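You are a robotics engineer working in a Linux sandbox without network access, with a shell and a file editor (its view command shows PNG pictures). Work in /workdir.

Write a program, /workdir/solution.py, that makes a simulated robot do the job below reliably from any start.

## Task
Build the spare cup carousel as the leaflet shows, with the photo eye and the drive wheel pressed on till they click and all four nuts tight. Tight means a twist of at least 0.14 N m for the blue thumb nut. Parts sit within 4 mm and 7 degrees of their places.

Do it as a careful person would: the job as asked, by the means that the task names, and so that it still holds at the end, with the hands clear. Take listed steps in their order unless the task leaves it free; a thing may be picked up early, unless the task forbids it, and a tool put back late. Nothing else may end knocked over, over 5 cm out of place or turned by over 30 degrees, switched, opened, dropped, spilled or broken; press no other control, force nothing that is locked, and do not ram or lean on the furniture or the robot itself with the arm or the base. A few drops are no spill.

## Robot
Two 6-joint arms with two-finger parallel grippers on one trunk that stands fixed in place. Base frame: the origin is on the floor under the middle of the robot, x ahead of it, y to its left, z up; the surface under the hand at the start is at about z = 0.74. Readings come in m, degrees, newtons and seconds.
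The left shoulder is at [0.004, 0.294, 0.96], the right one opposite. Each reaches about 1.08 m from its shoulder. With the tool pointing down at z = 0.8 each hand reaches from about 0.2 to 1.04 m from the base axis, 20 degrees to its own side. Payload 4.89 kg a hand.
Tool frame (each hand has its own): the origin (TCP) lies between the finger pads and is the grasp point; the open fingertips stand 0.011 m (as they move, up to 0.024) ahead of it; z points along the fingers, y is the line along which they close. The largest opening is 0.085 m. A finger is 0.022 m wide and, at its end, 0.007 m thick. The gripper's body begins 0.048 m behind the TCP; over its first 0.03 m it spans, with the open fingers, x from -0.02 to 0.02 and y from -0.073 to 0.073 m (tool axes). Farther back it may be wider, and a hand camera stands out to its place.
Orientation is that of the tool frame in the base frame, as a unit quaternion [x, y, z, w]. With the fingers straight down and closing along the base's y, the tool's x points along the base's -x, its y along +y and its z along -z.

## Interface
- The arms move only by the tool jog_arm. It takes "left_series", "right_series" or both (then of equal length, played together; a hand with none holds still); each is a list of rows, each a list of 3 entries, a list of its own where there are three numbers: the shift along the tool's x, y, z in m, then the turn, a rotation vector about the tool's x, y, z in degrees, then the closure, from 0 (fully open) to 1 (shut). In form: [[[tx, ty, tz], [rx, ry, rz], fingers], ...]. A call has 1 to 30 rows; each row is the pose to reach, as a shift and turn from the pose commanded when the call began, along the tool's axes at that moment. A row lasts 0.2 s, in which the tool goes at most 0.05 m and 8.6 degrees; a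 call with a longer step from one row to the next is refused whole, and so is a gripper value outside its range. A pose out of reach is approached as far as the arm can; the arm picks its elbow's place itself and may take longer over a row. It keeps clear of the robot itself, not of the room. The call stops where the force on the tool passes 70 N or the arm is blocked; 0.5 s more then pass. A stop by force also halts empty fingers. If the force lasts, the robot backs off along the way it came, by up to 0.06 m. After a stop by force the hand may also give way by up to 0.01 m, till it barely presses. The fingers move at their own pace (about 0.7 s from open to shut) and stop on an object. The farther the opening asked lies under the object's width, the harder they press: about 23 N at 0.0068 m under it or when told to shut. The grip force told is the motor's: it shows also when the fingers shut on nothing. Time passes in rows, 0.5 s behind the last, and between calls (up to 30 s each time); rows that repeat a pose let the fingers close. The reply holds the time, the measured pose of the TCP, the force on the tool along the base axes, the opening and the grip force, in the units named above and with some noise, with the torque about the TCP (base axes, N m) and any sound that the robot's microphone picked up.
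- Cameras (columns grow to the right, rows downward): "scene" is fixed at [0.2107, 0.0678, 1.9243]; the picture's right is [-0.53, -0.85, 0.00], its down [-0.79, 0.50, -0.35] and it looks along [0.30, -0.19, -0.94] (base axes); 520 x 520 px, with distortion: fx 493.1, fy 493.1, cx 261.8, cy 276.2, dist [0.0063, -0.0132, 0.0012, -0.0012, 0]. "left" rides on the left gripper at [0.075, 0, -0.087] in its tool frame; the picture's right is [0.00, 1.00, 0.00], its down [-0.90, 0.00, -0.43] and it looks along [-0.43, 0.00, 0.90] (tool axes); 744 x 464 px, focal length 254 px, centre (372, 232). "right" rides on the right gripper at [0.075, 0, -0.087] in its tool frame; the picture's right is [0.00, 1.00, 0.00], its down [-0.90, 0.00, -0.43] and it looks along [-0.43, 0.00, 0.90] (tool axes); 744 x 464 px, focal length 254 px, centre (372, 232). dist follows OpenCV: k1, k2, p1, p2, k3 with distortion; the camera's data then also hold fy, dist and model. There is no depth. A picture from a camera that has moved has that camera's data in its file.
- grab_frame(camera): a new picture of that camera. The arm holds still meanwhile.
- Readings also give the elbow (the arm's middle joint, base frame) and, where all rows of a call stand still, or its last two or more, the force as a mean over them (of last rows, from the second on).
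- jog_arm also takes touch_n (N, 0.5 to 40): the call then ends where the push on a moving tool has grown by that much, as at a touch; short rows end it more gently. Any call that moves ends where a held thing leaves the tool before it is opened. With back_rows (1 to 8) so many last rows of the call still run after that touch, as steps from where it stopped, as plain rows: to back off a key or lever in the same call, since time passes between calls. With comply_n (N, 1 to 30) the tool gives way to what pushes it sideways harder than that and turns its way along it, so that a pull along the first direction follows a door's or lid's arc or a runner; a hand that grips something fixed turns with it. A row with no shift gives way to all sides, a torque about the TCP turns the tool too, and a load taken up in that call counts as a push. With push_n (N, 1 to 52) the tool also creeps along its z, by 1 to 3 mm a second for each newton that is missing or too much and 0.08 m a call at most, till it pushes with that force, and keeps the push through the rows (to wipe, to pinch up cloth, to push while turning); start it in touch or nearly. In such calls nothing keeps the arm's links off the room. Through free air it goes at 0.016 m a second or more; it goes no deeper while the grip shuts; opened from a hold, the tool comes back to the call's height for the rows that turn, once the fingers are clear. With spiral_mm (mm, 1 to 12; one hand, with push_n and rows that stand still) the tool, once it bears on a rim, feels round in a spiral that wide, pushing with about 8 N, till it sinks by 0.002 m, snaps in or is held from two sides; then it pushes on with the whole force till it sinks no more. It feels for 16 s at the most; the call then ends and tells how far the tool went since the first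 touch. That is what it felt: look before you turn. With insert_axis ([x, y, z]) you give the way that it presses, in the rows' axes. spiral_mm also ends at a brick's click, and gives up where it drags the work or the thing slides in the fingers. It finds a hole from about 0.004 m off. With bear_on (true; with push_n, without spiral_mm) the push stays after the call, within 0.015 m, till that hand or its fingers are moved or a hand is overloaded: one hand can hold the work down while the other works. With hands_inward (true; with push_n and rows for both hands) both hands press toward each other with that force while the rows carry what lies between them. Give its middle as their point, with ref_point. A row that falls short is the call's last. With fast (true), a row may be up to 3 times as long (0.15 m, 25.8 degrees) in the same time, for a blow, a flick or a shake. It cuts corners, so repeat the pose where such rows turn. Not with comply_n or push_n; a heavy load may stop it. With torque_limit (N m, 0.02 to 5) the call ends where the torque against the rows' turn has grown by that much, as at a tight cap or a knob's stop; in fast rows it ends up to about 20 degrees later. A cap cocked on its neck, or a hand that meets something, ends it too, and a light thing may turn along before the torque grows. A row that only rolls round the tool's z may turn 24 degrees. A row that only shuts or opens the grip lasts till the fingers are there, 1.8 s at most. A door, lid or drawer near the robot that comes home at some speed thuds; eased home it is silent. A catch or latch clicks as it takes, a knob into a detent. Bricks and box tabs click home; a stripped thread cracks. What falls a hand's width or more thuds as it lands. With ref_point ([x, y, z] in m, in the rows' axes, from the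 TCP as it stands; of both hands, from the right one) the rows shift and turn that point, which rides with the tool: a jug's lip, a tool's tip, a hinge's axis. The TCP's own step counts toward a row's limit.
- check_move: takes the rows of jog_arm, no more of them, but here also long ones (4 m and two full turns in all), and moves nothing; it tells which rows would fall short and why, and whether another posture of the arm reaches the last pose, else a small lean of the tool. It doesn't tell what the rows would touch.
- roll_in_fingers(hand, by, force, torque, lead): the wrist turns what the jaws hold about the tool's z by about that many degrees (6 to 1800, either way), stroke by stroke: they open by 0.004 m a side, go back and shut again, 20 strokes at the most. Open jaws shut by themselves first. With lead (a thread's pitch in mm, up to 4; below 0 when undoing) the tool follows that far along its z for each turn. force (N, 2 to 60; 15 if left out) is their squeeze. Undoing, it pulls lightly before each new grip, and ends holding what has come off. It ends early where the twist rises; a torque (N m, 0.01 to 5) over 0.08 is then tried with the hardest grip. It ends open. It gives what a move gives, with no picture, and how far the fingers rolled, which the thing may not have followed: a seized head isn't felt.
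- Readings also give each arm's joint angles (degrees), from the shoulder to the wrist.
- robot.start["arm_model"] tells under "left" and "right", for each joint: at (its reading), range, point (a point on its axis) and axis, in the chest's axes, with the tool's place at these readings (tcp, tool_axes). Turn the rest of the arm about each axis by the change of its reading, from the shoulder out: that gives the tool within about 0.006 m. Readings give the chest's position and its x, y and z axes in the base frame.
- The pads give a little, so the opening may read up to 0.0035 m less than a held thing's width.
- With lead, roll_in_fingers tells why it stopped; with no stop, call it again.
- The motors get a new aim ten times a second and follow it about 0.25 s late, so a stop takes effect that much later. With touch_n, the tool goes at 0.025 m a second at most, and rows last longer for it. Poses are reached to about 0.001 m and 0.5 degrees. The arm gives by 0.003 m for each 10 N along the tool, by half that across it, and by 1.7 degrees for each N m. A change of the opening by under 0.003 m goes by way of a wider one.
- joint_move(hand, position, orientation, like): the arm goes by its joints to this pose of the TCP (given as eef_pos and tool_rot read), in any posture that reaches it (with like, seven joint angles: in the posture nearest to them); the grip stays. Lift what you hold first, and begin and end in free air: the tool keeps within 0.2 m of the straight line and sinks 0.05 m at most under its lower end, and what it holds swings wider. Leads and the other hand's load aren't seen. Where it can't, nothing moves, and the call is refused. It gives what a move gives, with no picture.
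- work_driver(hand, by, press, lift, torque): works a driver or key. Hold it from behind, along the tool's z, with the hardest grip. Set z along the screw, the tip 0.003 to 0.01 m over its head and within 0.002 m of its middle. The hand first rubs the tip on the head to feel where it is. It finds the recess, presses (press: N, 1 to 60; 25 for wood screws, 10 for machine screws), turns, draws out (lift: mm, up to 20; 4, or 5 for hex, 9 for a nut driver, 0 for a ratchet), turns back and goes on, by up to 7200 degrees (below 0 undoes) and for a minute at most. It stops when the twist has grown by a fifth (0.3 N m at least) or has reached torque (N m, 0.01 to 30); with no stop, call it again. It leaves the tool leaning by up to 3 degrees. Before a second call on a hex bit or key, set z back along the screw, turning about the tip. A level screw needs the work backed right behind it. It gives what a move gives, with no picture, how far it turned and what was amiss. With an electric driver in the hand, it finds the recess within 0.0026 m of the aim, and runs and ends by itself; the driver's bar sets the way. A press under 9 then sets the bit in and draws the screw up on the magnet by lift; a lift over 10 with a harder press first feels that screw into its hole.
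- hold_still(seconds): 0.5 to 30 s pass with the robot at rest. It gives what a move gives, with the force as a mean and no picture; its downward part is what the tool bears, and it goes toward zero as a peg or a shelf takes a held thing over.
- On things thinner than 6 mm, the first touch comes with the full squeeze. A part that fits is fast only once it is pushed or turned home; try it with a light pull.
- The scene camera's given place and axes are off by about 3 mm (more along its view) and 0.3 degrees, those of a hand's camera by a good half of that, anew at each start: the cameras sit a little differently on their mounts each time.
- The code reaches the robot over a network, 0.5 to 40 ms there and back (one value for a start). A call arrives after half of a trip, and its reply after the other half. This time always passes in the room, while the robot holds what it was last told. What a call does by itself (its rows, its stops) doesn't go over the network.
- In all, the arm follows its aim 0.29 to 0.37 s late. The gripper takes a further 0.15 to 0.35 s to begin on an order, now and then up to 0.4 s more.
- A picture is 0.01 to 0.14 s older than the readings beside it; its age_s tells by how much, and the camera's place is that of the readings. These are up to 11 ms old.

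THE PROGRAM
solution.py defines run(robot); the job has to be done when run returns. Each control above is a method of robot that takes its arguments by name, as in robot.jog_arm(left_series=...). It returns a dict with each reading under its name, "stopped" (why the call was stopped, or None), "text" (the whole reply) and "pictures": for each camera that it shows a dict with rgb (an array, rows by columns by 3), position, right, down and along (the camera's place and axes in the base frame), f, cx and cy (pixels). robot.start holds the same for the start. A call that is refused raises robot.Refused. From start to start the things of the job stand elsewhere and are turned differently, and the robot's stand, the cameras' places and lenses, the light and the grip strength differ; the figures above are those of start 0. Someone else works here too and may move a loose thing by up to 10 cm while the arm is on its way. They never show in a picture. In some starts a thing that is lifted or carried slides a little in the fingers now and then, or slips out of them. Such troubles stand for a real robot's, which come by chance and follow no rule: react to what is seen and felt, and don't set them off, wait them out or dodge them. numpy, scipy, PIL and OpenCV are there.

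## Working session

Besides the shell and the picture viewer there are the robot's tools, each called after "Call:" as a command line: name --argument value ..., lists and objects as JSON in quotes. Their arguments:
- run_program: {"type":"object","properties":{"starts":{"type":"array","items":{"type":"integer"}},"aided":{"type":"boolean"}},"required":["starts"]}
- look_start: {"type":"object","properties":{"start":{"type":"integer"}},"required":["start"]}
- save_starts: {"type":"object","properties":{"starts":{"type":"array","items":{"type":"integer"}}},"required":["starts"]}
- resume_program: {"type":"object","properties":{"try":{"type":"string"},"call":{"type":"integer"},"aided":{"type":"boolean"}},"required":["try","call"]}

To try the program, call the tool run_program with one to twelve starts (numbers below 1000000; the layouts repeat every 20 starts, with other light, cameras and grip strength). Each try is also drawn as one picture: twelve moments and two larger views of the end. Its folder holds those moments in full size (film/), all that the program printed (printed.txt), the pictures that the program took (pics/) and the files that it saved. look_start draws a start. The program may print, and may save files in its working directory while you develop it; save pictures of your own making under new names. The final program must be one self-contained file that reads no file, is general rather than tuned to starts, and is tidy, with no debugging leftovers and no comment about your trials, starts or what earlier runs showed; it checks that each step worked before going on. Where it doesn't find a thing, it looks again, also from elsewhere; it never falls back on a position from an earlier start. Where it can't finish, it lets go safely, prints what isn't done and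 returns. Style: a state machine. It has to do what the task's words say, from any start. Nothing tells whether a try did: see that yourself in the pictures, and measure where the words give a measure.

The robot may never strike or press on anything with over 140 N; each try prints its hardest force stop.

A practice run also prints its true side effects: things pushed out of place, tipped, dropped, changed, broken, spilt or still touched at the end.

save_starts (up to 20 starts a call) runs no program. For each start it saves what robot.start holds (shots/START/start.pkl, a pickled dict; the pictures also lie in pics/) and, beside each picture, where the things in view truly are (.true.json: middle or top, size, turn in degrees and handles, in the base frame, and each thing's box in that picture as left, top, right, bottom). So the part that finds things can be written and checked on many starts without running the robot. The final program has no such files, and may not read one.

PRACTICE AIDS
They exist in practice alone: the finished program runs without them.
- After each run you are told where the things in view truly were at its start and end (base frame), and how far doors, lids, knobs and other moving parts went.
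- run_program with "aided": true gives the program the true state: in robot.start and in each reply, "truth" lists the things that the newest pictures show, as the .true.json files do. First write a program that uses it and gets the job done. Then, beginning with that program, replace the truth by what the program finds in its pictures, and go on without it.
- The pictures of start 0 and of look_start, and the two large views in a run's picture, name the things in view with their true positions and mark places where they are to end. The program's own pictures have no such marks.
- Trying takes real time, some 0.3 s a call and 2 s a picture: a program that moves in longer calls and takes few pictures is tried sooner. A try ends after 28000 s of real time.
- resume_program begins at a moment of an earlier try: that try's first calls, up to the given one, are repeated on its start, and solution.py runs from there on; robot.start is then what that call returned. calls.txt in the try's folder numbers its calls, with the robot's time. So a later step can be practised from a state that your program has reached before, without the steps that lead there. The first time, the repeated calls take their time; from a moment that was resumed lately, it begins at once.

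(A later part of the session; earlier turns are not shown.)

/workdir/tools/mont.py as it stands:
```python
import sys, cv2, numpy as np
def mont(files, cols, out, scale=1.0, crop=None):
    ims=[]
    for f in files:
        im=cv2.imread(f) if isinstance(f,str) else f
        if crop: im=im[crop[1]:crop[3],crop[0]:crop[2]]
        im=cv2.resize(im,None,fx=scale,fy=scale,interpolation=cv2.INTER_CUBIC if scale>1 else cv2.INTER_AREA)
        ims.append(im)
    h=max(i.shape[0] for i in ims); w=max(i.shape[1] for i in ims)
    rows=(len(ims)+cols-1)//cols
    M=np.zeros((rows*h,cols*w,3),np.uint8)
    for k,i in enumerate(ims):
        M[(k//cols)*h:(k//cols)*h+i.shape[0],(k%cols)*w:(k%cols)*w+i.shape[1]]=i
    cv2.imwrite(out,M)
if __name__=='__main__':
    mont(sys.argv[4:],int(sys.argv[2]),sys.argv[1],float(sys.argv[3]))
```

```bash
cd /workdir; ls; ls src tools runs; cat tools/build.sh tools/dev.py tools/rv.sh; cat src/a_head.py src/b_view.py
```

```text
__pycache__
pics
runs
shots
solution.py
src
start0
tools
view
runs:
002_start0
003_start0
004_start0
005_start0
006_start17
006_start19
006_start5
006_start9
007_start19

src:
a_head.py
b_view.py
c_base.py
d_parts.py
e_find.py
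g_arm.py

tools:
build.sh
dev.py
geo.py
lib0.py
mont.py
rv.sh
#!/bin/bash
# build.sh [extra.py]
cd /workdir; cat src/[a-y]_*.py > solution.py; if [ -n "$1" ]; then cat "$@" >> solution.py; else cat src/z_run.py >> solution.py; fi
python3 -m py_compile solution.py && wc -l solution.py
import sys,glob,pickle,json,time,os
src=''.join(open(f).read() for f in sorted(glob.glob('/workdir/src/[a-y]_*.py')))
exec(compile(src,'lib','exec'))
sys.path.insert(0,'/workdir/tools')
from mont import mont
def start_views(s):
    d=pickle.load(open(f'/workdir/shots/{s}/start.pkl','rb'))
    return [View(d['pictures'][h],Pose(np.array(d[h+'_eef_pos']),Rotation.from_quat(d[h+'_tool_rot']).as_matrix()),d[h+'_grip_width'],np.zeros(7)) for h in HANDS]
def truth(s):
    T={}
    for c in ['scene','left','right']:
        for t in json.load(open(f'/workdir/shots/{s}/pics/000_{c}.true.json'))['things']: T[(t['name'],tuple(t['centre']))]=t
    return list(T.values())
def true_base(s):
    T=[t for t in truth(s) if 'pane' in t['name']]
    return np.array([T[0]['centre'][0]-0.1,max(t['centre'][1] for t in T)+0.356,0])
def load_view(path,mount=None):
    d=pickle.load(open(path if path.endswith('.pkl') else path+'.pkl','rb'))
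    R=d['given'][1]
    pic=dict(rgb=cv2.imdecode(d['png'],1),position=d['given'][0],right=R[:,0],down=R[:,1],along=R[:,2],f=d['f'],cx=d['centre'][0]+.5,cy=d['centre'][1]+.5)
    v=View(pic,Pose(*d['tool']),d['opening'],d.get('mount',np.zeros(7)) if mount is None else mount)
    if 'gains' in d: v.balance(d['gains'])
    v.extra=d
    return v
def last(n=1): return sorted(glob.glob('/workdir/runs/*'))[-n]
#!/bin/bash
ls -d /workdir/runs/* | tail -${1:-1}
"""Builds the spare cup carousel in the order of its leaflet.

Lengths are in metres and angles in degrees.  Places are in the robot's base frame.
"""
from collections import namedtuple
from dataclasses import dataclass, field

import cv2
import numpy as np
from scipy.ndimage import gaussian_filter1d, map_coordinates
from scipy.optimize import least_squares
from scipy.spatial.transform import Rotation

HANDS = ("right", "left")
UP = np.array([0.0, 0.0, 1.0])

# Heights above the floor.
BENCH_Z = 0.740
PLATE_Z = 0.750
FRAME_Z = 0.760
SOCKET_Z = 0.766
SHOULDER_Z = 0.7765
SPINDLE_Z = 0.7935
PIN_Z = 0.8025
DECK_FOOT_Z = 0.779
RACK_Z = 0.745

# The base plate; offsets are in its own axes, from the spindle.
PLATE_R = 0.150
SOCKET_CIRCLE = 0.115
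SOCKET_R = 0.0164
FRAME_AT = np.array([0.0, -0.0658])
FRAME_HALF = (0.0217, 0.0337)
BENCH_SPAN = ((-0.21, 0.45), (-0.60, 0.60))
RACK_AT = np.array([0.100, -0.392])
RACK_PITCH = 0.036

# The parts; heights are from a part's foot.
MOTOR_HALF = (0.030, 0.018)
MOTOR_H = 0.020
SHAFT_AT = -0.013
SHAFT_H = 0.034
DECK_R = 0.136
DECK_H = 0.017
BOSS_R = 0.021
BOSS_H = 0.029
BORE_R = 0.011
STUD_CIRCLE = 0.046
STUD_H = 0.0365
RAIL_R = (0.1213, 0.131)
RAIL_H = 0.037
RING_R = (0.0223, 0.059)
RING_H = 0.012
PANE_R = 0.126
PANE_HALF_T = 0.002
PANE_HALF_ARC = 28.4
PANE_H = 0.160
LEAFLET_HALF_W = 0.212
LEAFLET_LENGTH = 0.302
LEAFLET_LEAN = 30.0


class Failure(Exception):
    """A step did not work."""


# ---------------------------------------------------------------- geometry

def turn(axis, angle):
    return Rotation.from_euler(axis, angle, degrees=True).as_matrix()


def heading(angle):
    """Level unit vector(s) at the given angle(s) from x."""
    a = np.radians(angle)
    return np.stack([np.cos(a), np.sin(a), np.zeros_like(a)], -1)


def bearing_of(vector):
    return float(np.degrees(np.arctan2(vector[1], vector[0])))


def wrap(angle, period=360.0):
    return (angle + period / 2) % period - period / 2


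def at_height(point, z):
    return np.array([point[0], point[1], z])


def apart(a, b):
    """Distance of two points as seen from above."""
    return float(np.hypot(a[0] - b[0], a[1] - b[1]))


def unit(vector):
    return vector / np.maximum(np.linalg.norm(vector, axis=-1, keepdims=True), 1e-12)


@dataclass
class Pose:
    """A place and an orientation; a part's pose has its origin in the middle of its foot."""
    p: np.ndarray
    R: np.ndarray = field(default_factory=lambda: np.eye(3))

    @staticmethod
    def flat(point, yaw=0.0):
        return Pose(np.array(point, float), turn("z", yaw))

    def __matmul__(self, other):
        if isinstance(other, Pose):
            return Pose(self.p + self.R @ other.p, self.R @ other.R)
        return self.p + np.asarray(other, float) @ self.R.T

    def inverse(self):
        return Pose(-self.R.T @ self.p, self.R.T)

    def shifted(self, shift):
        return Pose(self.p + shift, self.R)

    def raised(self, height):
        return self.shifted(UP * height)

    @property
    def yaw(self):
        return bearing_of(self.R[:, 0])

    @property
    def lean(self):
        return float(np.degrees(np.arccos(np.clip(self.R[2, 2], -1, 1))))


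def tool_pose(point, yaw=0.0, tilt=0.0):
    """The tool pointing down, its fingers leaning by tilt towards the heading yaw."""
    return Pose(np.array(point, float), turn("z", yaw) @ turn("y", 180.0 - tilt))


def tool_yaw(pose):
    return wrap(bearing_of(pose.R[:, 1]) - 90.0)


def tool_tilt(pose):
    ahead = pose.R[:, 2] @ heading(tool_yaw(pose))
    return float(np.degrees(np.arctan2(ahead, -pose.R[2, 2])))


def tip_reach(opening):
    """How far the fingertips stand ahead of the TCP."""
    return float(np.interp(opening, [0, 0.021, 0.0426, 0.0595, 0.085],
                           [0.0238, 0.0242, 0.0224, 0.0191, 0.011]))


# ---------------------------------------------------------------- pictures

BENCH_COLOUR = np.array([144.0, 160.0, 140.0])
CHANNELS = {"grey": (1 / 3, 1 / 3, 1 / 3), "yellow": (1, 0, -1), "blue": (-1, 0, 1),
            "red": (1, -1, 0), "teal": (-1, 1, 0), "pale": (1.2, -1, 0.8)}

# Points of an outline with their tangents and outward normals.  The channel falls across the
# outline where sign is 1, rises where it is -1, and may do either where it is 0.
Edge = namedtuple("Edge", "points tangents normals channel sign")


def box_corners(x, y, z):
    return np.array([[a, b, c] for a in x for b in y for c in z], float)


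class View:
    """A hand camera's picture, with the error of the camera's mount taken out."""

    def __init__(self, picture, tool, opening, mount):
        self.raw = picture["rgb"]
        self.rgb = self.raw.astype(np.float32)
        self.given = Pose(np.array(picture["position"], float),
                          np.array([picture["right"], picture["down"], picture["along"]], float).T)
        self.given_f = picture["f"]
        self.centre = np.array([picture["cx"], picture["cy"]]) - 0.5
        self.tool = tool
        self.opening = opening
        self.channels = {}
        self.set_mount(mount)
        self.free = self.clear_of_fingers()

    def set_mount(self, mount):
        self.camera = self.given @ Pose(mount[:3], Rotation.from_rotvec(mount[3:6]).as_matrix())
        self.f = self.given_f * (1 + mount[6])

    def project(self, points):
        local = (np.asarray(points) - self.camera.p) @ self.camera.R
        return self.centre + self.f * local[..., :2] / np.maximum(local[..., 2:], 1e-3)

    def ground(self, pixels, z):
        """The points at height z that the pixels show."""
        xy = (np.asarray(pixels, float) - self.centre) / self.f
        rays = np.concatenate([xy, np.ones_like(xy[..., :1])], -1) @ self.camera.R.T
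        return self.camera.p + rays * (z - self.camera.p[2]) / np.minimum(rays[..., 2:], -1e-3)

    def pixel_size(self, point):
        return float((point - self.camera.p) @ self.camera.R[:, 2] / self.f)

    def hull_mask(self, *outlines):
        """The picture's pixels that lie within the hull of one of the groups of pixels."""
        mask = np.zeros(self.raw.shape[:2], np.uint8)
        for pixels in outlines:
            corners = np.round(np.clip(pixels, -4000, 4000)).astype(np.int32)
            cv2.fillConvexPoly(mask, cv2.convexHull(corners), 1)
        return mask > 0

    def clear_of_fingers(self):
        half, tip = self.opening / 2, tip_reach(self.opening)
        rows, columns = self.raw.shape[:2]
        outlines = [np.array([[0, 0.85], [1, 0.85], [0, 1], [1, 1]]) * [columns, rows]]
        for side in (-1, 1):
            pad = box_corners((-0.011, 0.0105), (side * (half + 0.0003), side * (half + 0.007)),
                              (tip - 0.038, tip))
            back = box_corners((0.009,), (side * (half + 0.013),), (tip - 0.038, tip - 0.012))
            knuckle = box_corners((0.0, 0.0135), (side * (half + 0.002), side * (half + 0.021)),
                                  (tip - 0.055, tip - 0.038))
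            pad, back, knuckle = (self.project(self.tool @ box) for box in (pad, back, knuckle))
            inner = knuckle[np.argmin(side * knuckle[:, 0]), 0]
            outer = columns / 2 + side * (0.47 * columns + 1500 * half)
            outlines += [np.vstack([pad, back]),
                         np.vstack([knuckle, [[inner, rows], [outer, rows], [outer, 0.89 * rows]]])]
        return cv2.dilate(self.hull_mask(*outlines).astype(np.uint8), np.ones((5, 5))) == 0

    def balance(self, gains):
        self.gains = gains
        self.rgb = self.raw.astype(np.float32) * gains.astype(np.float32)
        self.channels = {}

    def channel(self, name):
        if name not in self.channels:
            self.channels[name] = self.rgb @ np.array(CHANNELS[name], np.float32)
        return self.channels[name]

    def lookup(self, image, points):
        """The image's values at the points, and which of the points are in plain view."""
        pixels = np.round(np.clip(self.project(points), -1, 5000)).astype(int)
        rows, columns = self.free.shape
        u, v = np.clip(pixels[..., 0], 0, columns - 1), np.clip(pixels[..., 1], 0, rows - 1)
        return image[v, u], self.free[v, u] & (u == pixels[..., 0]) & (v == pixels[..., 1])

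    def from_above(self, image, xs, ys, z):
        """The image laid out on a level grid, and where the grid is in plain view."""
        grid = np.stack(np.broadcast_arrays(xs[:, None], ys[None, :], z), -1)
        pixels = np.clip(self.project(grid), -9, 5000).astype(np.float32)
        laid = cv2.remap(image, pixels, None, cv2.INTER_LINEAR)
        return laid, cv2.remap(self.free.astype(np.uint8), pixels, None, cv2.INTER_NEAREST) > 0

    def trace(self, edge, reach, least):
        """Looks across an expected outline for the real one: found, pixels, normals."""
        pixels = self.project(edge.points)
        along = unit(self.project(edge.points + 1e-4 * edge.tangents) - pixels)
        normals = along[:, ::-1] * [1, -1]
        outward = self.project(edge.points + 1e-4 * edge.normals) - pixels
        normals *= np.where((normals * outward).sum(1) < 0, -1, 1)[:, None]
        steps = np.arange(-reach - 1, reach + 1.01, 0.25)
        lines = pixels[:, None] + steps[None, :, None] * normals[:, None]
        values = map_coordinates(self.channel(edge.channel), [lines[..., 1], lines[..., 0]],
                                 order=1, mode="nearest")
        fall = gaussian_filter1d(values[:, :-4] - values[:, 4:], 1.5, axis=1)
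        fall = fall * edge.sign if edge.sign else np.abs(fall)
        peak = fall[:, 1:-1].argmax(1) + 1
        before, top, after = (fall[np.arange(len(peak)), peak + k] for k in (-1, 0, 1))
        fine = np.clip(0.5 * (before - after) / np.minimum(before - 2 * top + after, -1e-6), -1, 1)
        offsets = steps[2:-2][peak] + 0.25 * fine
        visible = self.lookup(self.free, edge.points)[1]
        found = visible & (top > least) & (top >= before) & (top >= after)
        return found, visible, pixels + offsets[:, None] * normals, normals


def arc(centre, radius, count, channel, sign, start=0.0, end=360.0):
    """A level circle, or a piece of it, as an outline."""
    angles = start + (np.arange(count) + 0.5) * (end - start) / count
    return Edge(np.asarray(centre, float) + radius * heading(angles), heading(angles + 90),
                heading(angles), channel, sign)


def segment(a, b, normal, count, channel, sign):
    a, b = np.array(a, float), np.array(b, float)
    shares = (np.arange(count)[:, None] + 1.0) / (count + 1)
    return Edge(a + shares * (b - a), np.tile(unit(b - a), (count, 1)),
                np.tile(np.asarray(normal, float), (count, 1)), channel, sign)


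def only(edge, keep):
    return Edge(edge.points[keep], edge.tangents[keep], edge.normals[keep], edge.channel, edge.sign)


def facing(edge, eye):
    """How far the eye stands outside the wall under each point of an outline."""
    return ((eye - edge.points) * edge.normals).sum(1)


def placed(edge, pose):
    return Edge(pose @ edge.points, edge.tangents @ pose.R.T, edge.normals @ pose.R.T,
                edge.channel, edge.sign)


def cylinder_outline(eye, radius, low, high, channel):
    """The silhouette of an upright cylinder round the z axis."""
    edges = []
    for z, cap_seen in ((low, eye[2] < low), (high, eye[2] > high)):
        rim = arc([0, 0, z], radius, 48, channel, 1)
        edges.append(only(rim, (facing(rim, eye) > 0) != cap_seen))
    distance = np.hypot(eye[0], eye[1])
    if distance > 1.5 * radius:
        for side in (-1, 1):
            out = heading(bearing_of(eye) + side * np.degrees(np.arccos(radius / distance)))
            edges.append(segment(radius * out + UP * low, radius * out + UP * high, out,
                                 max(3, int((high - low) / 0.002)), channel, 1))
    return edges


Fit = namedtuple("Fit", "values share")


def fit_outline(views, outline, pose_of, start, spread, reaches=(4, 2.5, 1.5), least=8, adjust=None):
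    """Moves a model till its outline lies on the edges in the pictures.

    outline(eye) gives the model's edges as seen from a point in the model's own frame, and
    pose_of(values) the model's pose.  spread tells how far each value may be from its start.
    adjust(values) may change the views.  The result tells what share of the outline fits.
    """
    start, spread = np.array(start, float), np.array(spread, float)
    values, share = start, 0.0
    for reach in reaches:
        pose, marks, expected = pose_of(values), [], 0
        for view in views:
            parts = []
            for edge in outline(pose.inverse() @ view.camera.p):
                if len(edge.points):
                    found, visible, pixels, normals = view.trace(placed(edge, pose), reach, least)
                    parts.append((edge.points[found], pixels[found], normals[found]))
                    expected += visible.sum()
            marks.append([np.concatenate(column) for column in zip(*parts)])
        count = sum(len(points) for points, _, _ in marks)
        if count < 8:
            return Fit(values, 0.0)

        def misses(scaled):
            trial = start + scaled * spread
            if adjust:
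                adjust(trial)
            moved = pose_of(trial)
            errors = [((view.project(moved @ points) - pixels) * normals).sum(1)
                      for view, (points, pixels, normals) in zip(views, marks)]
            return np.concatenate(errors + [0.4 * scaled])

        scaled = least_squares(misses, (values - start) / spread, loss="cauchy",
                               f_scale=0.2 + 0.15 * reach, max_nfev=30).x
        share = float((np.abs(misses(scaled)[:count]) < 0.9).sum() / max(expected, 1))
        values = start + scaled * spread
    return Fit(values, share)


def fit_flat(views, outline, guess, turnable=False, **options):
    """The pose of a thing that stands level at a known height, and the share that fits."""
    def pose_of(values):
        return Pose.flat(guess.p + [values[0], values[1], 0], guess.yaw + values[2] * turnable)

    fit = fit_outline(views, outline, pose_of, [0, 0, 0], [0.02, 0.02, 20], **options)
    return pose_of(fit.values), fit.share
```

```bash
cd /workdir; cat src/c_base.py src/d_parts.py src/e_find.py
```

```text
# ---------------------------------------------------------------- the base plate

SOCKETS = SOCKET_CIRCLE * heading(np.arange(6) * 60.0)


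def base_outline(eye):
    """The base's own frame has its origin on the floor under the spindle."""
    edges = [arc(socket + UP * SOCKET_Z, SOCKET_R, 28, "grey", 1) for socket in SOCKETS]
    rim = arc(UP * PLATE_Z, PLATE_R, 90, "grey", -1)
    return edges + [only(rim, facing(rim, eye) < -0.01)]


def spot_base(views):
    """Looks for the six bright sockets on a dark plate; gives the best pose and its score."""
    step = 0.002
    xs, ys = np.arange(0.15, 1.15, step), np.arange(-0.6, 0.7, step)
    radii = np.hypot(*np.mgrid[-13:14, -13:14]) * step
    ring = (np.abs(radii - 0.0142) < 0.002).astype(np.float32)
    around = ((radii < 0.009) | ((radii > 0.020) & (radii < 0.025))).astype(np.float32)
    evidence = np.zeros((len(xs), len(ys)), np.float32)
    for view in views:
        grey, seen = view.from_above(view.channel("grey"), xs, ys, SOCKET_Z)
        bright, dark = (cv2.filter2D(grey, -1, kernel / kernel.sum()) for kernel in (ring, around))
        whole = cv2.erode(seen.astype(np.uint8), np.ones((15, 15))) > 0
        evidence = np.maximum(evidence, np.clip((bright - dark) / (bright + 20), 0, 0.35) * whole)
    evidence = cv2.dilate(evidence, np.ones((2, 2)))
    best = (None, 0.0)
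    for yaw in np.arange(-20.0, 20.1, 1.0):
        shifts = np.round(SOCKETS @ turn("z", yaw).T / step).astype(int)
        score = sum(np.roll(evidence, (-i, -j), (0, 1)) for i, j, _ in shifts) / (6 * 0.35)
        i, j = np.unravel_index(score.argmax(), score.shape)
        if score[i, j] > best[1]:
            best = (Pose.flat([xs[i], ys[j], 0.0], yaw), float(score[i, j]))
    return best


def fit_mount(views, base):
    """Fits a hand camera's mount and the base's pose to pictures taken from several sides."""
    def pose_of(values):
        return Pose.flat(base.p + values[:3], base.yaw + values[3])

    def adjust(values):
        for view in views:
            view.set_mount(values[4:])

    spread = [0.02, 0.02, 0.0005, 5] + [0.004] * 3 + [0.006] * 3 + [0.002]
    fit = fit_outline(views, base_outline, pose_of, np.zeros(11), spread, (7, 4, 2.5, 1.5, 1.5), 15, adjust)
    return fit.values[4:], pose_of(fit.values), fit.share


# ---------------------------------------------------------------- the parts

STUDS = STUD_CIRCLE * heading(45.0 + np.arange(4) * 90.0)


def roller_outline(eye):
    collar = arc([0, 0, 0.028], 0.0108, 36, "yellow", -1)
    if np.hypot(eye[0], eye[1]) > 0.2 * eye[2]:
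        collar = only(collar, facing(collar, eye) > 0)
    return cylinder_outline(eye, 0.012, 0.0005, 0.027, "yellow") + [collar]


def bearing_outline(eye):
    return [arc([0, 0, 0.014], 0.0197, 48, "blue", 1), arc([0, 0, 0.014], 0.0137, 36, "blue", -1)]


def eye_outline(eye):
    return cylinder_outline(eye, 0.0092, 0.0005, 0.013, "red") + [arc([0, 0, 0.0135], 0.004, 16, "red", -1)]


def wheel_outline(eye):
    return cylinder_outline(eye, 0.0198, 0.001, 0.013, "red") + [arc([0, 0, 0.014], 0.0152, 40, "red", -1)]


def nut_outline(eye):
    return cylinder_outline(eye, 0.0105, 0.0, 0.014, "blue") + [arc([0, 0, 0.014], 0.0033, 14, "grey", -1)]


def motor_outline(eye):
    """The motor's x runs along its length, from the shaft to the label."""
    corners = np.array([[1, -1, 0], [1, 1, 0], [-1, 1, 0], [-1, -1, 0]]) * (*MOTOR_HALF, 0)
    edges = []
    for k in range(4):
        a, b, out = corners[k], corners[(k + 1) % 4], heading(90.0 * k)
        seen = (eye - a) @ out > 0
        z = UP * (0.0005 if seen else MOTOR_H - 0.0005)
        for channel, sign in (("grey", 0), ("teal", 1)):
            edges.append(segment(a + z, b + z, out, 10 + 6 * (k % 2), channel, sign))
    return edges


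def deck_outline(eye):
    """The deck's x points to the middle of its rail."""
    rim = arc(UP * DECK_H, DECK_R - 0.0004, 40, "grey", 0, 95, 265)
    rail = arc(UP * DECK_H, RAIL_R[0], 50, "grey", 1, -86, 86)
    edges = [only(rim, facing(rim, eye) < -0.01), only(rail, facing(rail, eye) < -0.01),
             arc(UP * BOSS_H, BORE_R, 20, "grey", -1)]
    boss = arc(UP * BOSS_H, BOSS_R, 30, "grey", 0)
    edges.append(only(boss, facing(boss, eye) < 0))
    for side in (-1, 1):
        z = DECK_H if eye[0] < -0.002 else RAIL_H
        edges.append(segment([-0.002, side * 0.121, z], [-0.002, side * 0.131, z], [-1, 0, 0], 8, "grey", -1))
        inner = [-0.002, side * (0.120 if eye[0] > -0.002 else 0.132)]
        edges.append(segment([*inner, DECK_H], [*inner, RAIL_H], [-1, 0, 0], 8, "grey", -1))
    return edges


def ring_outline(eye):
    outer = arc(UP * RING_H, RING_R[1], 60, "pale", 1)
    inner = arc(UP * RING_H, RING_R[0], 36, "pale", -1)
    holes = [arc(stud + UP * RING_H, 0.0035, 12, "grey", -1) for stud in STUDS]
    return [only(outer, facing(outer, eye) < 0), only(inner, facing(inner, eye) > 0)] + holes


def pane_outline(eye):
    """A pane's origin is under its middle, and its x points out of its convex side."""
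    centre = np.array([-PANE_R, 0, PANE_H])
    edges = [arc(centre, PANE_R + side * PANE_HALF_T, 36, "pale", side, 1 - PANE_HALF_ARC, PANE_HALF_ARC - 1)
             for side in (-1, 1)]
    for side in (-1, 1):
        out = heading(side * PANE_HALF_ARC)
        edges.append(segment(centre + (PANE_R - 0.0015) * out, centre + (PANE_R + 0.0015) * out,
                             heading(side * (PANE_HALF_ARC + 90)), 4, "pale", 1))
    return edges


def columns(points, radius, top):
    """Upright cylinders as rows of x, y, z of the top, radius."""
    points = np.atleast_2d(points)
    return np.column_stack([points[:, :2], np.full(len(points), top), np.full(len(points), radius)])


def round_shape(radius, top):
    return columns(np.zeros(3), radius, top)


PANE_LINE = PANE_R * (heading(np.linspace(-1, 1, 21) * (PANE_HALF_ARC - 0.8)) - heading(0.0))


@dataclass(eq=False)
class Kind:
    """A sort of part.  gap is how high over its foot the fingertips end when they hold it."""
    name: str
    count: int
    outline: callable
    shape: np.ndarray
    width: float
    gap: float
    colour: str = None
    period: float = 0.0

    @property
    def height(self):
        return float(self.shape[:, 2].max())

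    @property
    def radius(self):
        return float((np.hypot(self.shape[:, 0], self.shape[:, 1]) + self.shape[:, 3]).max())


ROLLER = Kind("ball roller", 6, roller_outline, round_shape(0.012, 0.040), 0.024, 0.018, "yellow")
BEARING = Kind("bearing", 1, bearing_outline, round_shape(0.0235, 0.014), 0.047, 0.0025, "blue")
EYE = Kind("photo eye", 1, eye_outline, round_shape(0.0093, 0.0135), 0.0185, 0.0025, "red")
WHEEL = Kind("drive wheel", 1, wheel_outline, round_shape(0.020, 0.014), 0.040, 0.0025, "red")
NUT = Kind("thumb nut", 4, nut_outline, round_shape(0.0108, 0.014), 0.021, 0.003, "blue")
MOTOR = Kind("gear motor", 1, motor_outline, np.vstack([
    columns(box_corners((-0.012, 0, 0.012), (0,), (0,)), 0.018, MOTOR_H),
    columns(box_corners((-0.025, 0.025), (-0.013, 0.013), (0,)), 0.006, MOTOR_H),
    columns([SHAFT_AT, 0, 0], 0.003, SHAFT_H)]), 0.036, 0.0115, "teal", 360.0)
DECK = Kind("deck", 1, deck_outline, np.vstack([
    round_shape(DECK_R, DECK_H), round_shape(BOSS_R, BOSS_H), columns(STUDS, 0.003, STUD_H),
    columns(PANE_R * heading(np.linspace(-90, 90, 46)), 0.007, RAIL_H)]), 0.042, DECK_H + 0.002, period=360.0)
RING = Kind("hub ring", 1, ring_outline, round_shape(RING_R[1], RING_H), 0.0396, 0.003, period=90.0)
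PANE = Kind("drum pane", 3, pane_outline, columns(PANE_LINE, 0.0035, PANE_H), 0.004, PANE_H - 0.034, period=360.0)
SMALL_KINDS = (ROLLER, BEARING, EYE, MOTOR, WHEEL, NUT)


@dataclass(eq=False)
class Thing:
    """A part where it was last seen, and how large a pixel was there."""
    kind: Kind
    pose: Pose
    blur: float = 0.0

    def columns(self):
        shape = self.kind.shape
        return np.column_stack([self.pose @ shape[:, :3], shape[:, 3]])


# ---------------------------------------------------------------- finding things

def bench_gains(view, base, known):
    """Gains that give the bench its proper colour and brightness."""
    xs, ys = (np.arange(low + 0.02, high - 0.02, 0.006) for low, high in BENCH_SPAN)
    grid = np.stack(np.broadcast_arrays(xs[:, None], ys[None, :], BENCH_Z), -1)
    colours, seen = view.lookup(view.raw, base @ grid)
    colours = colours[seen & (np.hypot(grid[..., 0], grid[..., 1]) > PLATE_R)].astype(float)
    colours = colours[(colours[:, 1] > 70) & (colours[:, 1] < 250)]
    if known is None:
        greenness = colours[:, 1] / (colours[:, 0] + colours[:, 2] + 1)
        low, high = np.percentile(greenness, [55, 85])
        return BENCH_COLOUR / np.median(colours[(greenness >= low) & (greenness <= high)], 0)
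    shares = unit(colours * known)
    bench = colours[np.linalg.norm(shares - unit(BENCH_COLOUR), axis=1) < 0.03]
    return BENCH_COLOUR / np.median(bench, 0) if len(bench) > 400 else known


def colour_masks(view):
    smooth = cv2.GaussianBlur(view.rgb, (0, 0), 0.7)
    hue, saturation, value = cv2.split(cv2.cvtColor(smooth / 255, cv2.COLOR_RGB2HSV))
    chroma = saturation * value * 255
    masks = {"yellow": (hue > 34) & (hue < 72) & (saturation > 0.40) & (chroma > 20),
             "red": ((hue < 30) | (hue > 335)) & (saturation > 0.25) & (chroma > 28),
             "blue": (hue > 195) & (hue < 250) & (saturation > 0.27) & (chroma > 20),
             "teal": (hue > 135) & (hue < 180) & (saturation > 0.2) & (chroma > 14)}
    return {name: mask & view.free for name, mask in masks.items()}


def blobs(mask):
    """The hulls of the mask's patches."""
    closed = cv2.morphologyEx(mask.astype(np.uint8), cv2.MORPH_CLOSE, np.ones((3, 3)))
    contours = cv2.findContours(closed, cv2.RETR_EXTERNAL, cv2.CHAIN_APPROX_SIMPLE)[0]
    return [cv2.convexHull(contour)[:, 0] for contour in contours if cv2.contourArea(contour) > 16]


def footprint(view, hull, z):
    """The middle, the short and long side, and the long side's heading of a patch at height z."""
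    points = view.ground(hull, z)[:, :2].astype(np.float32)
    middle, sides, angle = cv2.minAreaRect(points * 1000)
    return at_height(np.array(middle) / 1000, z), min(sides) / 1000, max(sides) / 1000, \
        angle + 90 * (sides[1] > sides[0])


def motor_end(view, pose):
    """The motor's pose turned so that the shaft is at its proper end; None if that can't be told."""
    def greyness(x):
        patch = box_corners(x + np.linspace(-0.003, 0.003, 5), np.linspace(-0.005, 0.005, 7), (MOTOR_H + 0.001,))
        colours = view.lookup(view.rgb, pose @ patch)[0]
        return float(np.mean((colours[:, 0] + 5) / (colours[:, 1] + 5)))

    lead = greyness(SHAFT_AT + 0.002) - greyness(-SHAFT_AT - 0.002) + greyness(0.025) - greyness(-0.025)
    if abs(lead) < 0.03:
        return None
    return Pose.flat(pose.p, pose.yaw + 180 * (lead < 0))


def fit_small(view, kind, guess):
    """A small upright part near the guess, or None."""
    pose, share = fit_flat([view], kind.outline, guess, kind.period > 0, reaches=(5, 2.5, 1.5), least=5)
    if kind is MOTOR and share > 0.45:
        pose = motor_end(view, pose)
    return Thing(kind, pose, view.pixel_size(pose.p)) if pose and share > 0.45 else None


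def spot_small(view, masks, floor_at, kinds=SMALL_KINDS):
    """The small upright parts in a picture; floor_at(point) is the height that they stand at."""
    found = []
    for colour, mask in masks.items():
        for hull in blobs(mask):
            for kind in kinds:
                if kind.colour != colour:
                    continue
                middle = {ROLLER: 0.014, BEARING: 0.014, MOTOR: 0.010}.get(kind, 0.007)
                floor = floor_at(footprint(view, hull, BENCH_Z + middle)[0])
                if floor is None:
                    continue
                centre, short, long, angle = footprint(view, hull, floor + middle)
                size = 0.039 if kind is BEARING else kind.width
                slant = apart(centre, view.camera.p) / (view.camera.p[2] - centre[2])
                if slant > 1.6 or not 0.75 * size < short < 1.3 * size + 0.02 * slant * (kind is MOTOR):
                    continue
                if long > 2.5 * kind.radius + slant * kind.height:
                    continue
                thing = fit_small(view, kind, Pose.flat(at_height(centre, floor), angle * (kind is MOTOR)))
                if thing:
                    found.append(thing)
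    return found


def neutral_image(view):
    """1 where the picture is grey or white, 0 where it is as green as the bench."""
    red, green, blue = cv2.split(cv2.GaussianBlur(view.rgb, (0, 0), 1.0))
    return np.clip(1.2 - 12 * (np.abs(green - (red + blue) / 2) + 0.5 * np.abs(red - blue)) / (green + 20), 0, 1)


def best_disc(view, base, image, z, bands, step):
    """Where round bands (inner radius, outer radius, weight) of an image add up best."""
    xs = np.arange(base.p[0] - 0.4, base.p[0] + 0.6, step)
    ys = np.arange(base.p[1] - 0.8, base.p[1] + 0.8, step)
    laid, seen = view.from_above(image, xs, ys, z)
    half = int(max(outer for _, outer, _ in bands) / step) + 1
    radii = np.hypot(*np.mgrid[-half:half + 1, -half:half + 1]) * step
    score = np.zeros_like(laid)
    for inner, outer, weight in bands:
        kernel = ((radii >= inner) & (radii < outer)).astype(np.float32)
        kernel /= kernel.sum()
        cover = cv2.filter2D(seen.astype(np.float32), -1, kernel)
        mean = cv2.filter2D(laid * seen, -1, kernel) / np.maximum(cover, 1e-3)
        score += np.where(cover > 0.5, weight * mean, -9)
    i, j = np.unravel_index(score.argmax(), score.shape)
    return np.array([xs[i], ys[j], z]), float(score[i, j])


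def darkest_turn(view, centre, points, period, step):
    """The turn about the centre that lays the points on the darkest pixels."""
    yaws = np.arange(0.0, period, step)
    grey, seen = view.lookup(view.channel("grey"), centre + np.stack([points @ turn("z", a).T for a in yaws]))
    grey = np.where(seen, grey - np.mean(grey[seen]), 0.0)
    return float(yaws[grey.sum(1).argmin()])


def fit_ring(view, centre):
    spots = (STUDS[:, None] + 0.0015 * heading(np.arange(6) * 60.0)).reshape(-1, 3) + UP * RING_H
    pose, _ = fit_flat([view], lambda eye: ring_outline(eye)[:2], Pose.flat(centre), reaches=(6, 3), least=5)
    guess = Pose.flat(pose.p, darkest_turn(view, pose.p, spots, 90.0, 1.0))
    pose, share = fit_flat([view], ring_outline, guess, True, reaches=(3, 2, 1.5), least=4)
    return Thing(RING, pose, view.pixel_size(pose.p)) if share > 0.5 else None


def spot_ring(view, base):
    bright = np.clip((view.channel("grey") - 70) / 30, 0, 1)
    bands = ((0, 0.016, -0.6), (0.028, 0.054, 1.0), (0.066, 0.075, -0.6))
    centre, score = best_disc(view, base, neutral_image(view) * bright, BENCH_Z + RING_H, bands, 0.002)
    return fit_ring(view, at_height(centre, BENCH_Z)) if score > 0.3 else None


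def fit_deck(view, centre, yaw=None):
    if yaw is None:
        rail = np.vstack([r * heading(np.linspace(-90, 90, 91)) for r in (0.122, 0.126)]) + UP * (DECK_H + 0.012)
        yaw = darkest_turn(view, centre, rail, 360.0, 1.0)
    pose, share = fit_flat([view], deck_outline, Pose.flat(centre, yaw), True, reaches=(8, 4, 2.5, 1.5), least=6)
    return Thing(DECK, pose, view.pixel_size(pose.p)) if share > 0.5 else None


def spot_deck(view, base):
    grey = view.channel("grey")
    image = neutral_image(view) * np.clip((grey - 45) / 25, 0, 1) * np.clip((190 - grey) / 25, 0, 1)
    for plate in (base @ (PLATE_R * heading(np.arange(0.0, 360, 10)) + UP * PLATE_Z),):
        image = image * ~view.hull_mask(view.project(plate))
    bands = ((0.03, 0.105, 1.0), (0.105, 0.134, 0.3), (0.142, 0.16, -0.8))
    centre, score = best_disc(view, base, image.astype(np.float32), BENCH_Z + DECK_H, bands, 0.004)
    return fit_deck(view, at_height(centre, BENCH_Z)) if score > 0.6 else None


def match_pane(view, guess, span):
    """The pane's pose within span of the guess, judged by its pale top edge, and the contrast there."""
    xs, ys = np.arange(-span, span + 1e-6, 0.001), np.arange(-span, span + 1e-6, 0.002)
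    shifts = box_corners(xs, ys, (0,))[:, None] + PANE_LINE + UP * PANE_H
    top, inside, outside = (view.lookup(view.channel("pale"), guess @ (shifts + [across, 0, 0]))
                            for across in (0, -0.005, 0.005))
    contrast = (np.clip(top[0] - np.maximum(inside[0], outside[0]), -20, 40) * top[1]).mean(1)
    return guess.shifted(guess.R @ (shifts[contrast.argmax(), 10] - UP * PANE_H)), float(contrast.max())


def fit_pane(view, guess, span=0.012):
    guess, contrast = match_pane(view, guess, span)
    pose, share = fit_flat([view], pane_outline, guess, True, reaches=(3, 2, 1.5), least=5)
    return Thing(PANE, pose, view.pixel_size(pose.p + UP * PANE_H)) if contrast > 4 and share > 0.5 else None


def spot_leaflet(views, base):
    """The leaflet's pose: the middle of its lower edge, with x pointing behind it."""
    slope = np.array([np.sin(np.radians(LEAFLET_LEAN)), 0, np.cos(np.radians(LEAFLET_LEAN))])
    across = np.linspace(-1, 1, 15)[:, None] * [0, LEAFLET_HALF_W - 0.006, 0]
    sides = np.array([[0, -1, 0], [0, 1, 0]])[:, None]
    rising = np.linspace(0.01, 0.12, 6)[:, None] * slope
    paper = np.vstack([across + 0.005 * slope, *(rising + sides * (LEAFLET_HALF_W - 0.005))])
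    bench = np.vstack([across - [0.008, 0, 0], *(rising + sides * (LEAFLET_HALF_W + 0.012))])
    origins = base @ box_corners(np.arange(0.16, 0.36, 0.004), np.arange(-0.25, 0.25, 0.006), (BENCH_Z,))
    images = [np.clip((view.channel("pale") - 120) / 50, 0, 1) for view in views]
    best = (None, 0.0)
    for yaw in base.yaw + np.arange(-18.0, 18.1, 3.0):
        score = 0.0
        for view, image in zip(views, images):
            on, off = (view.lookup(image, origins[:, None] + points @ turn("z", yaw).T) for points in (paper, bench))
            score = score + ((on[0] - off[0]) * on[1] * off[1]).mean(1)
        if score.max() > best[1]:
            best = (Pose.flat(origins[score.argmax()], yaw), float(score.max()))
    return best
```

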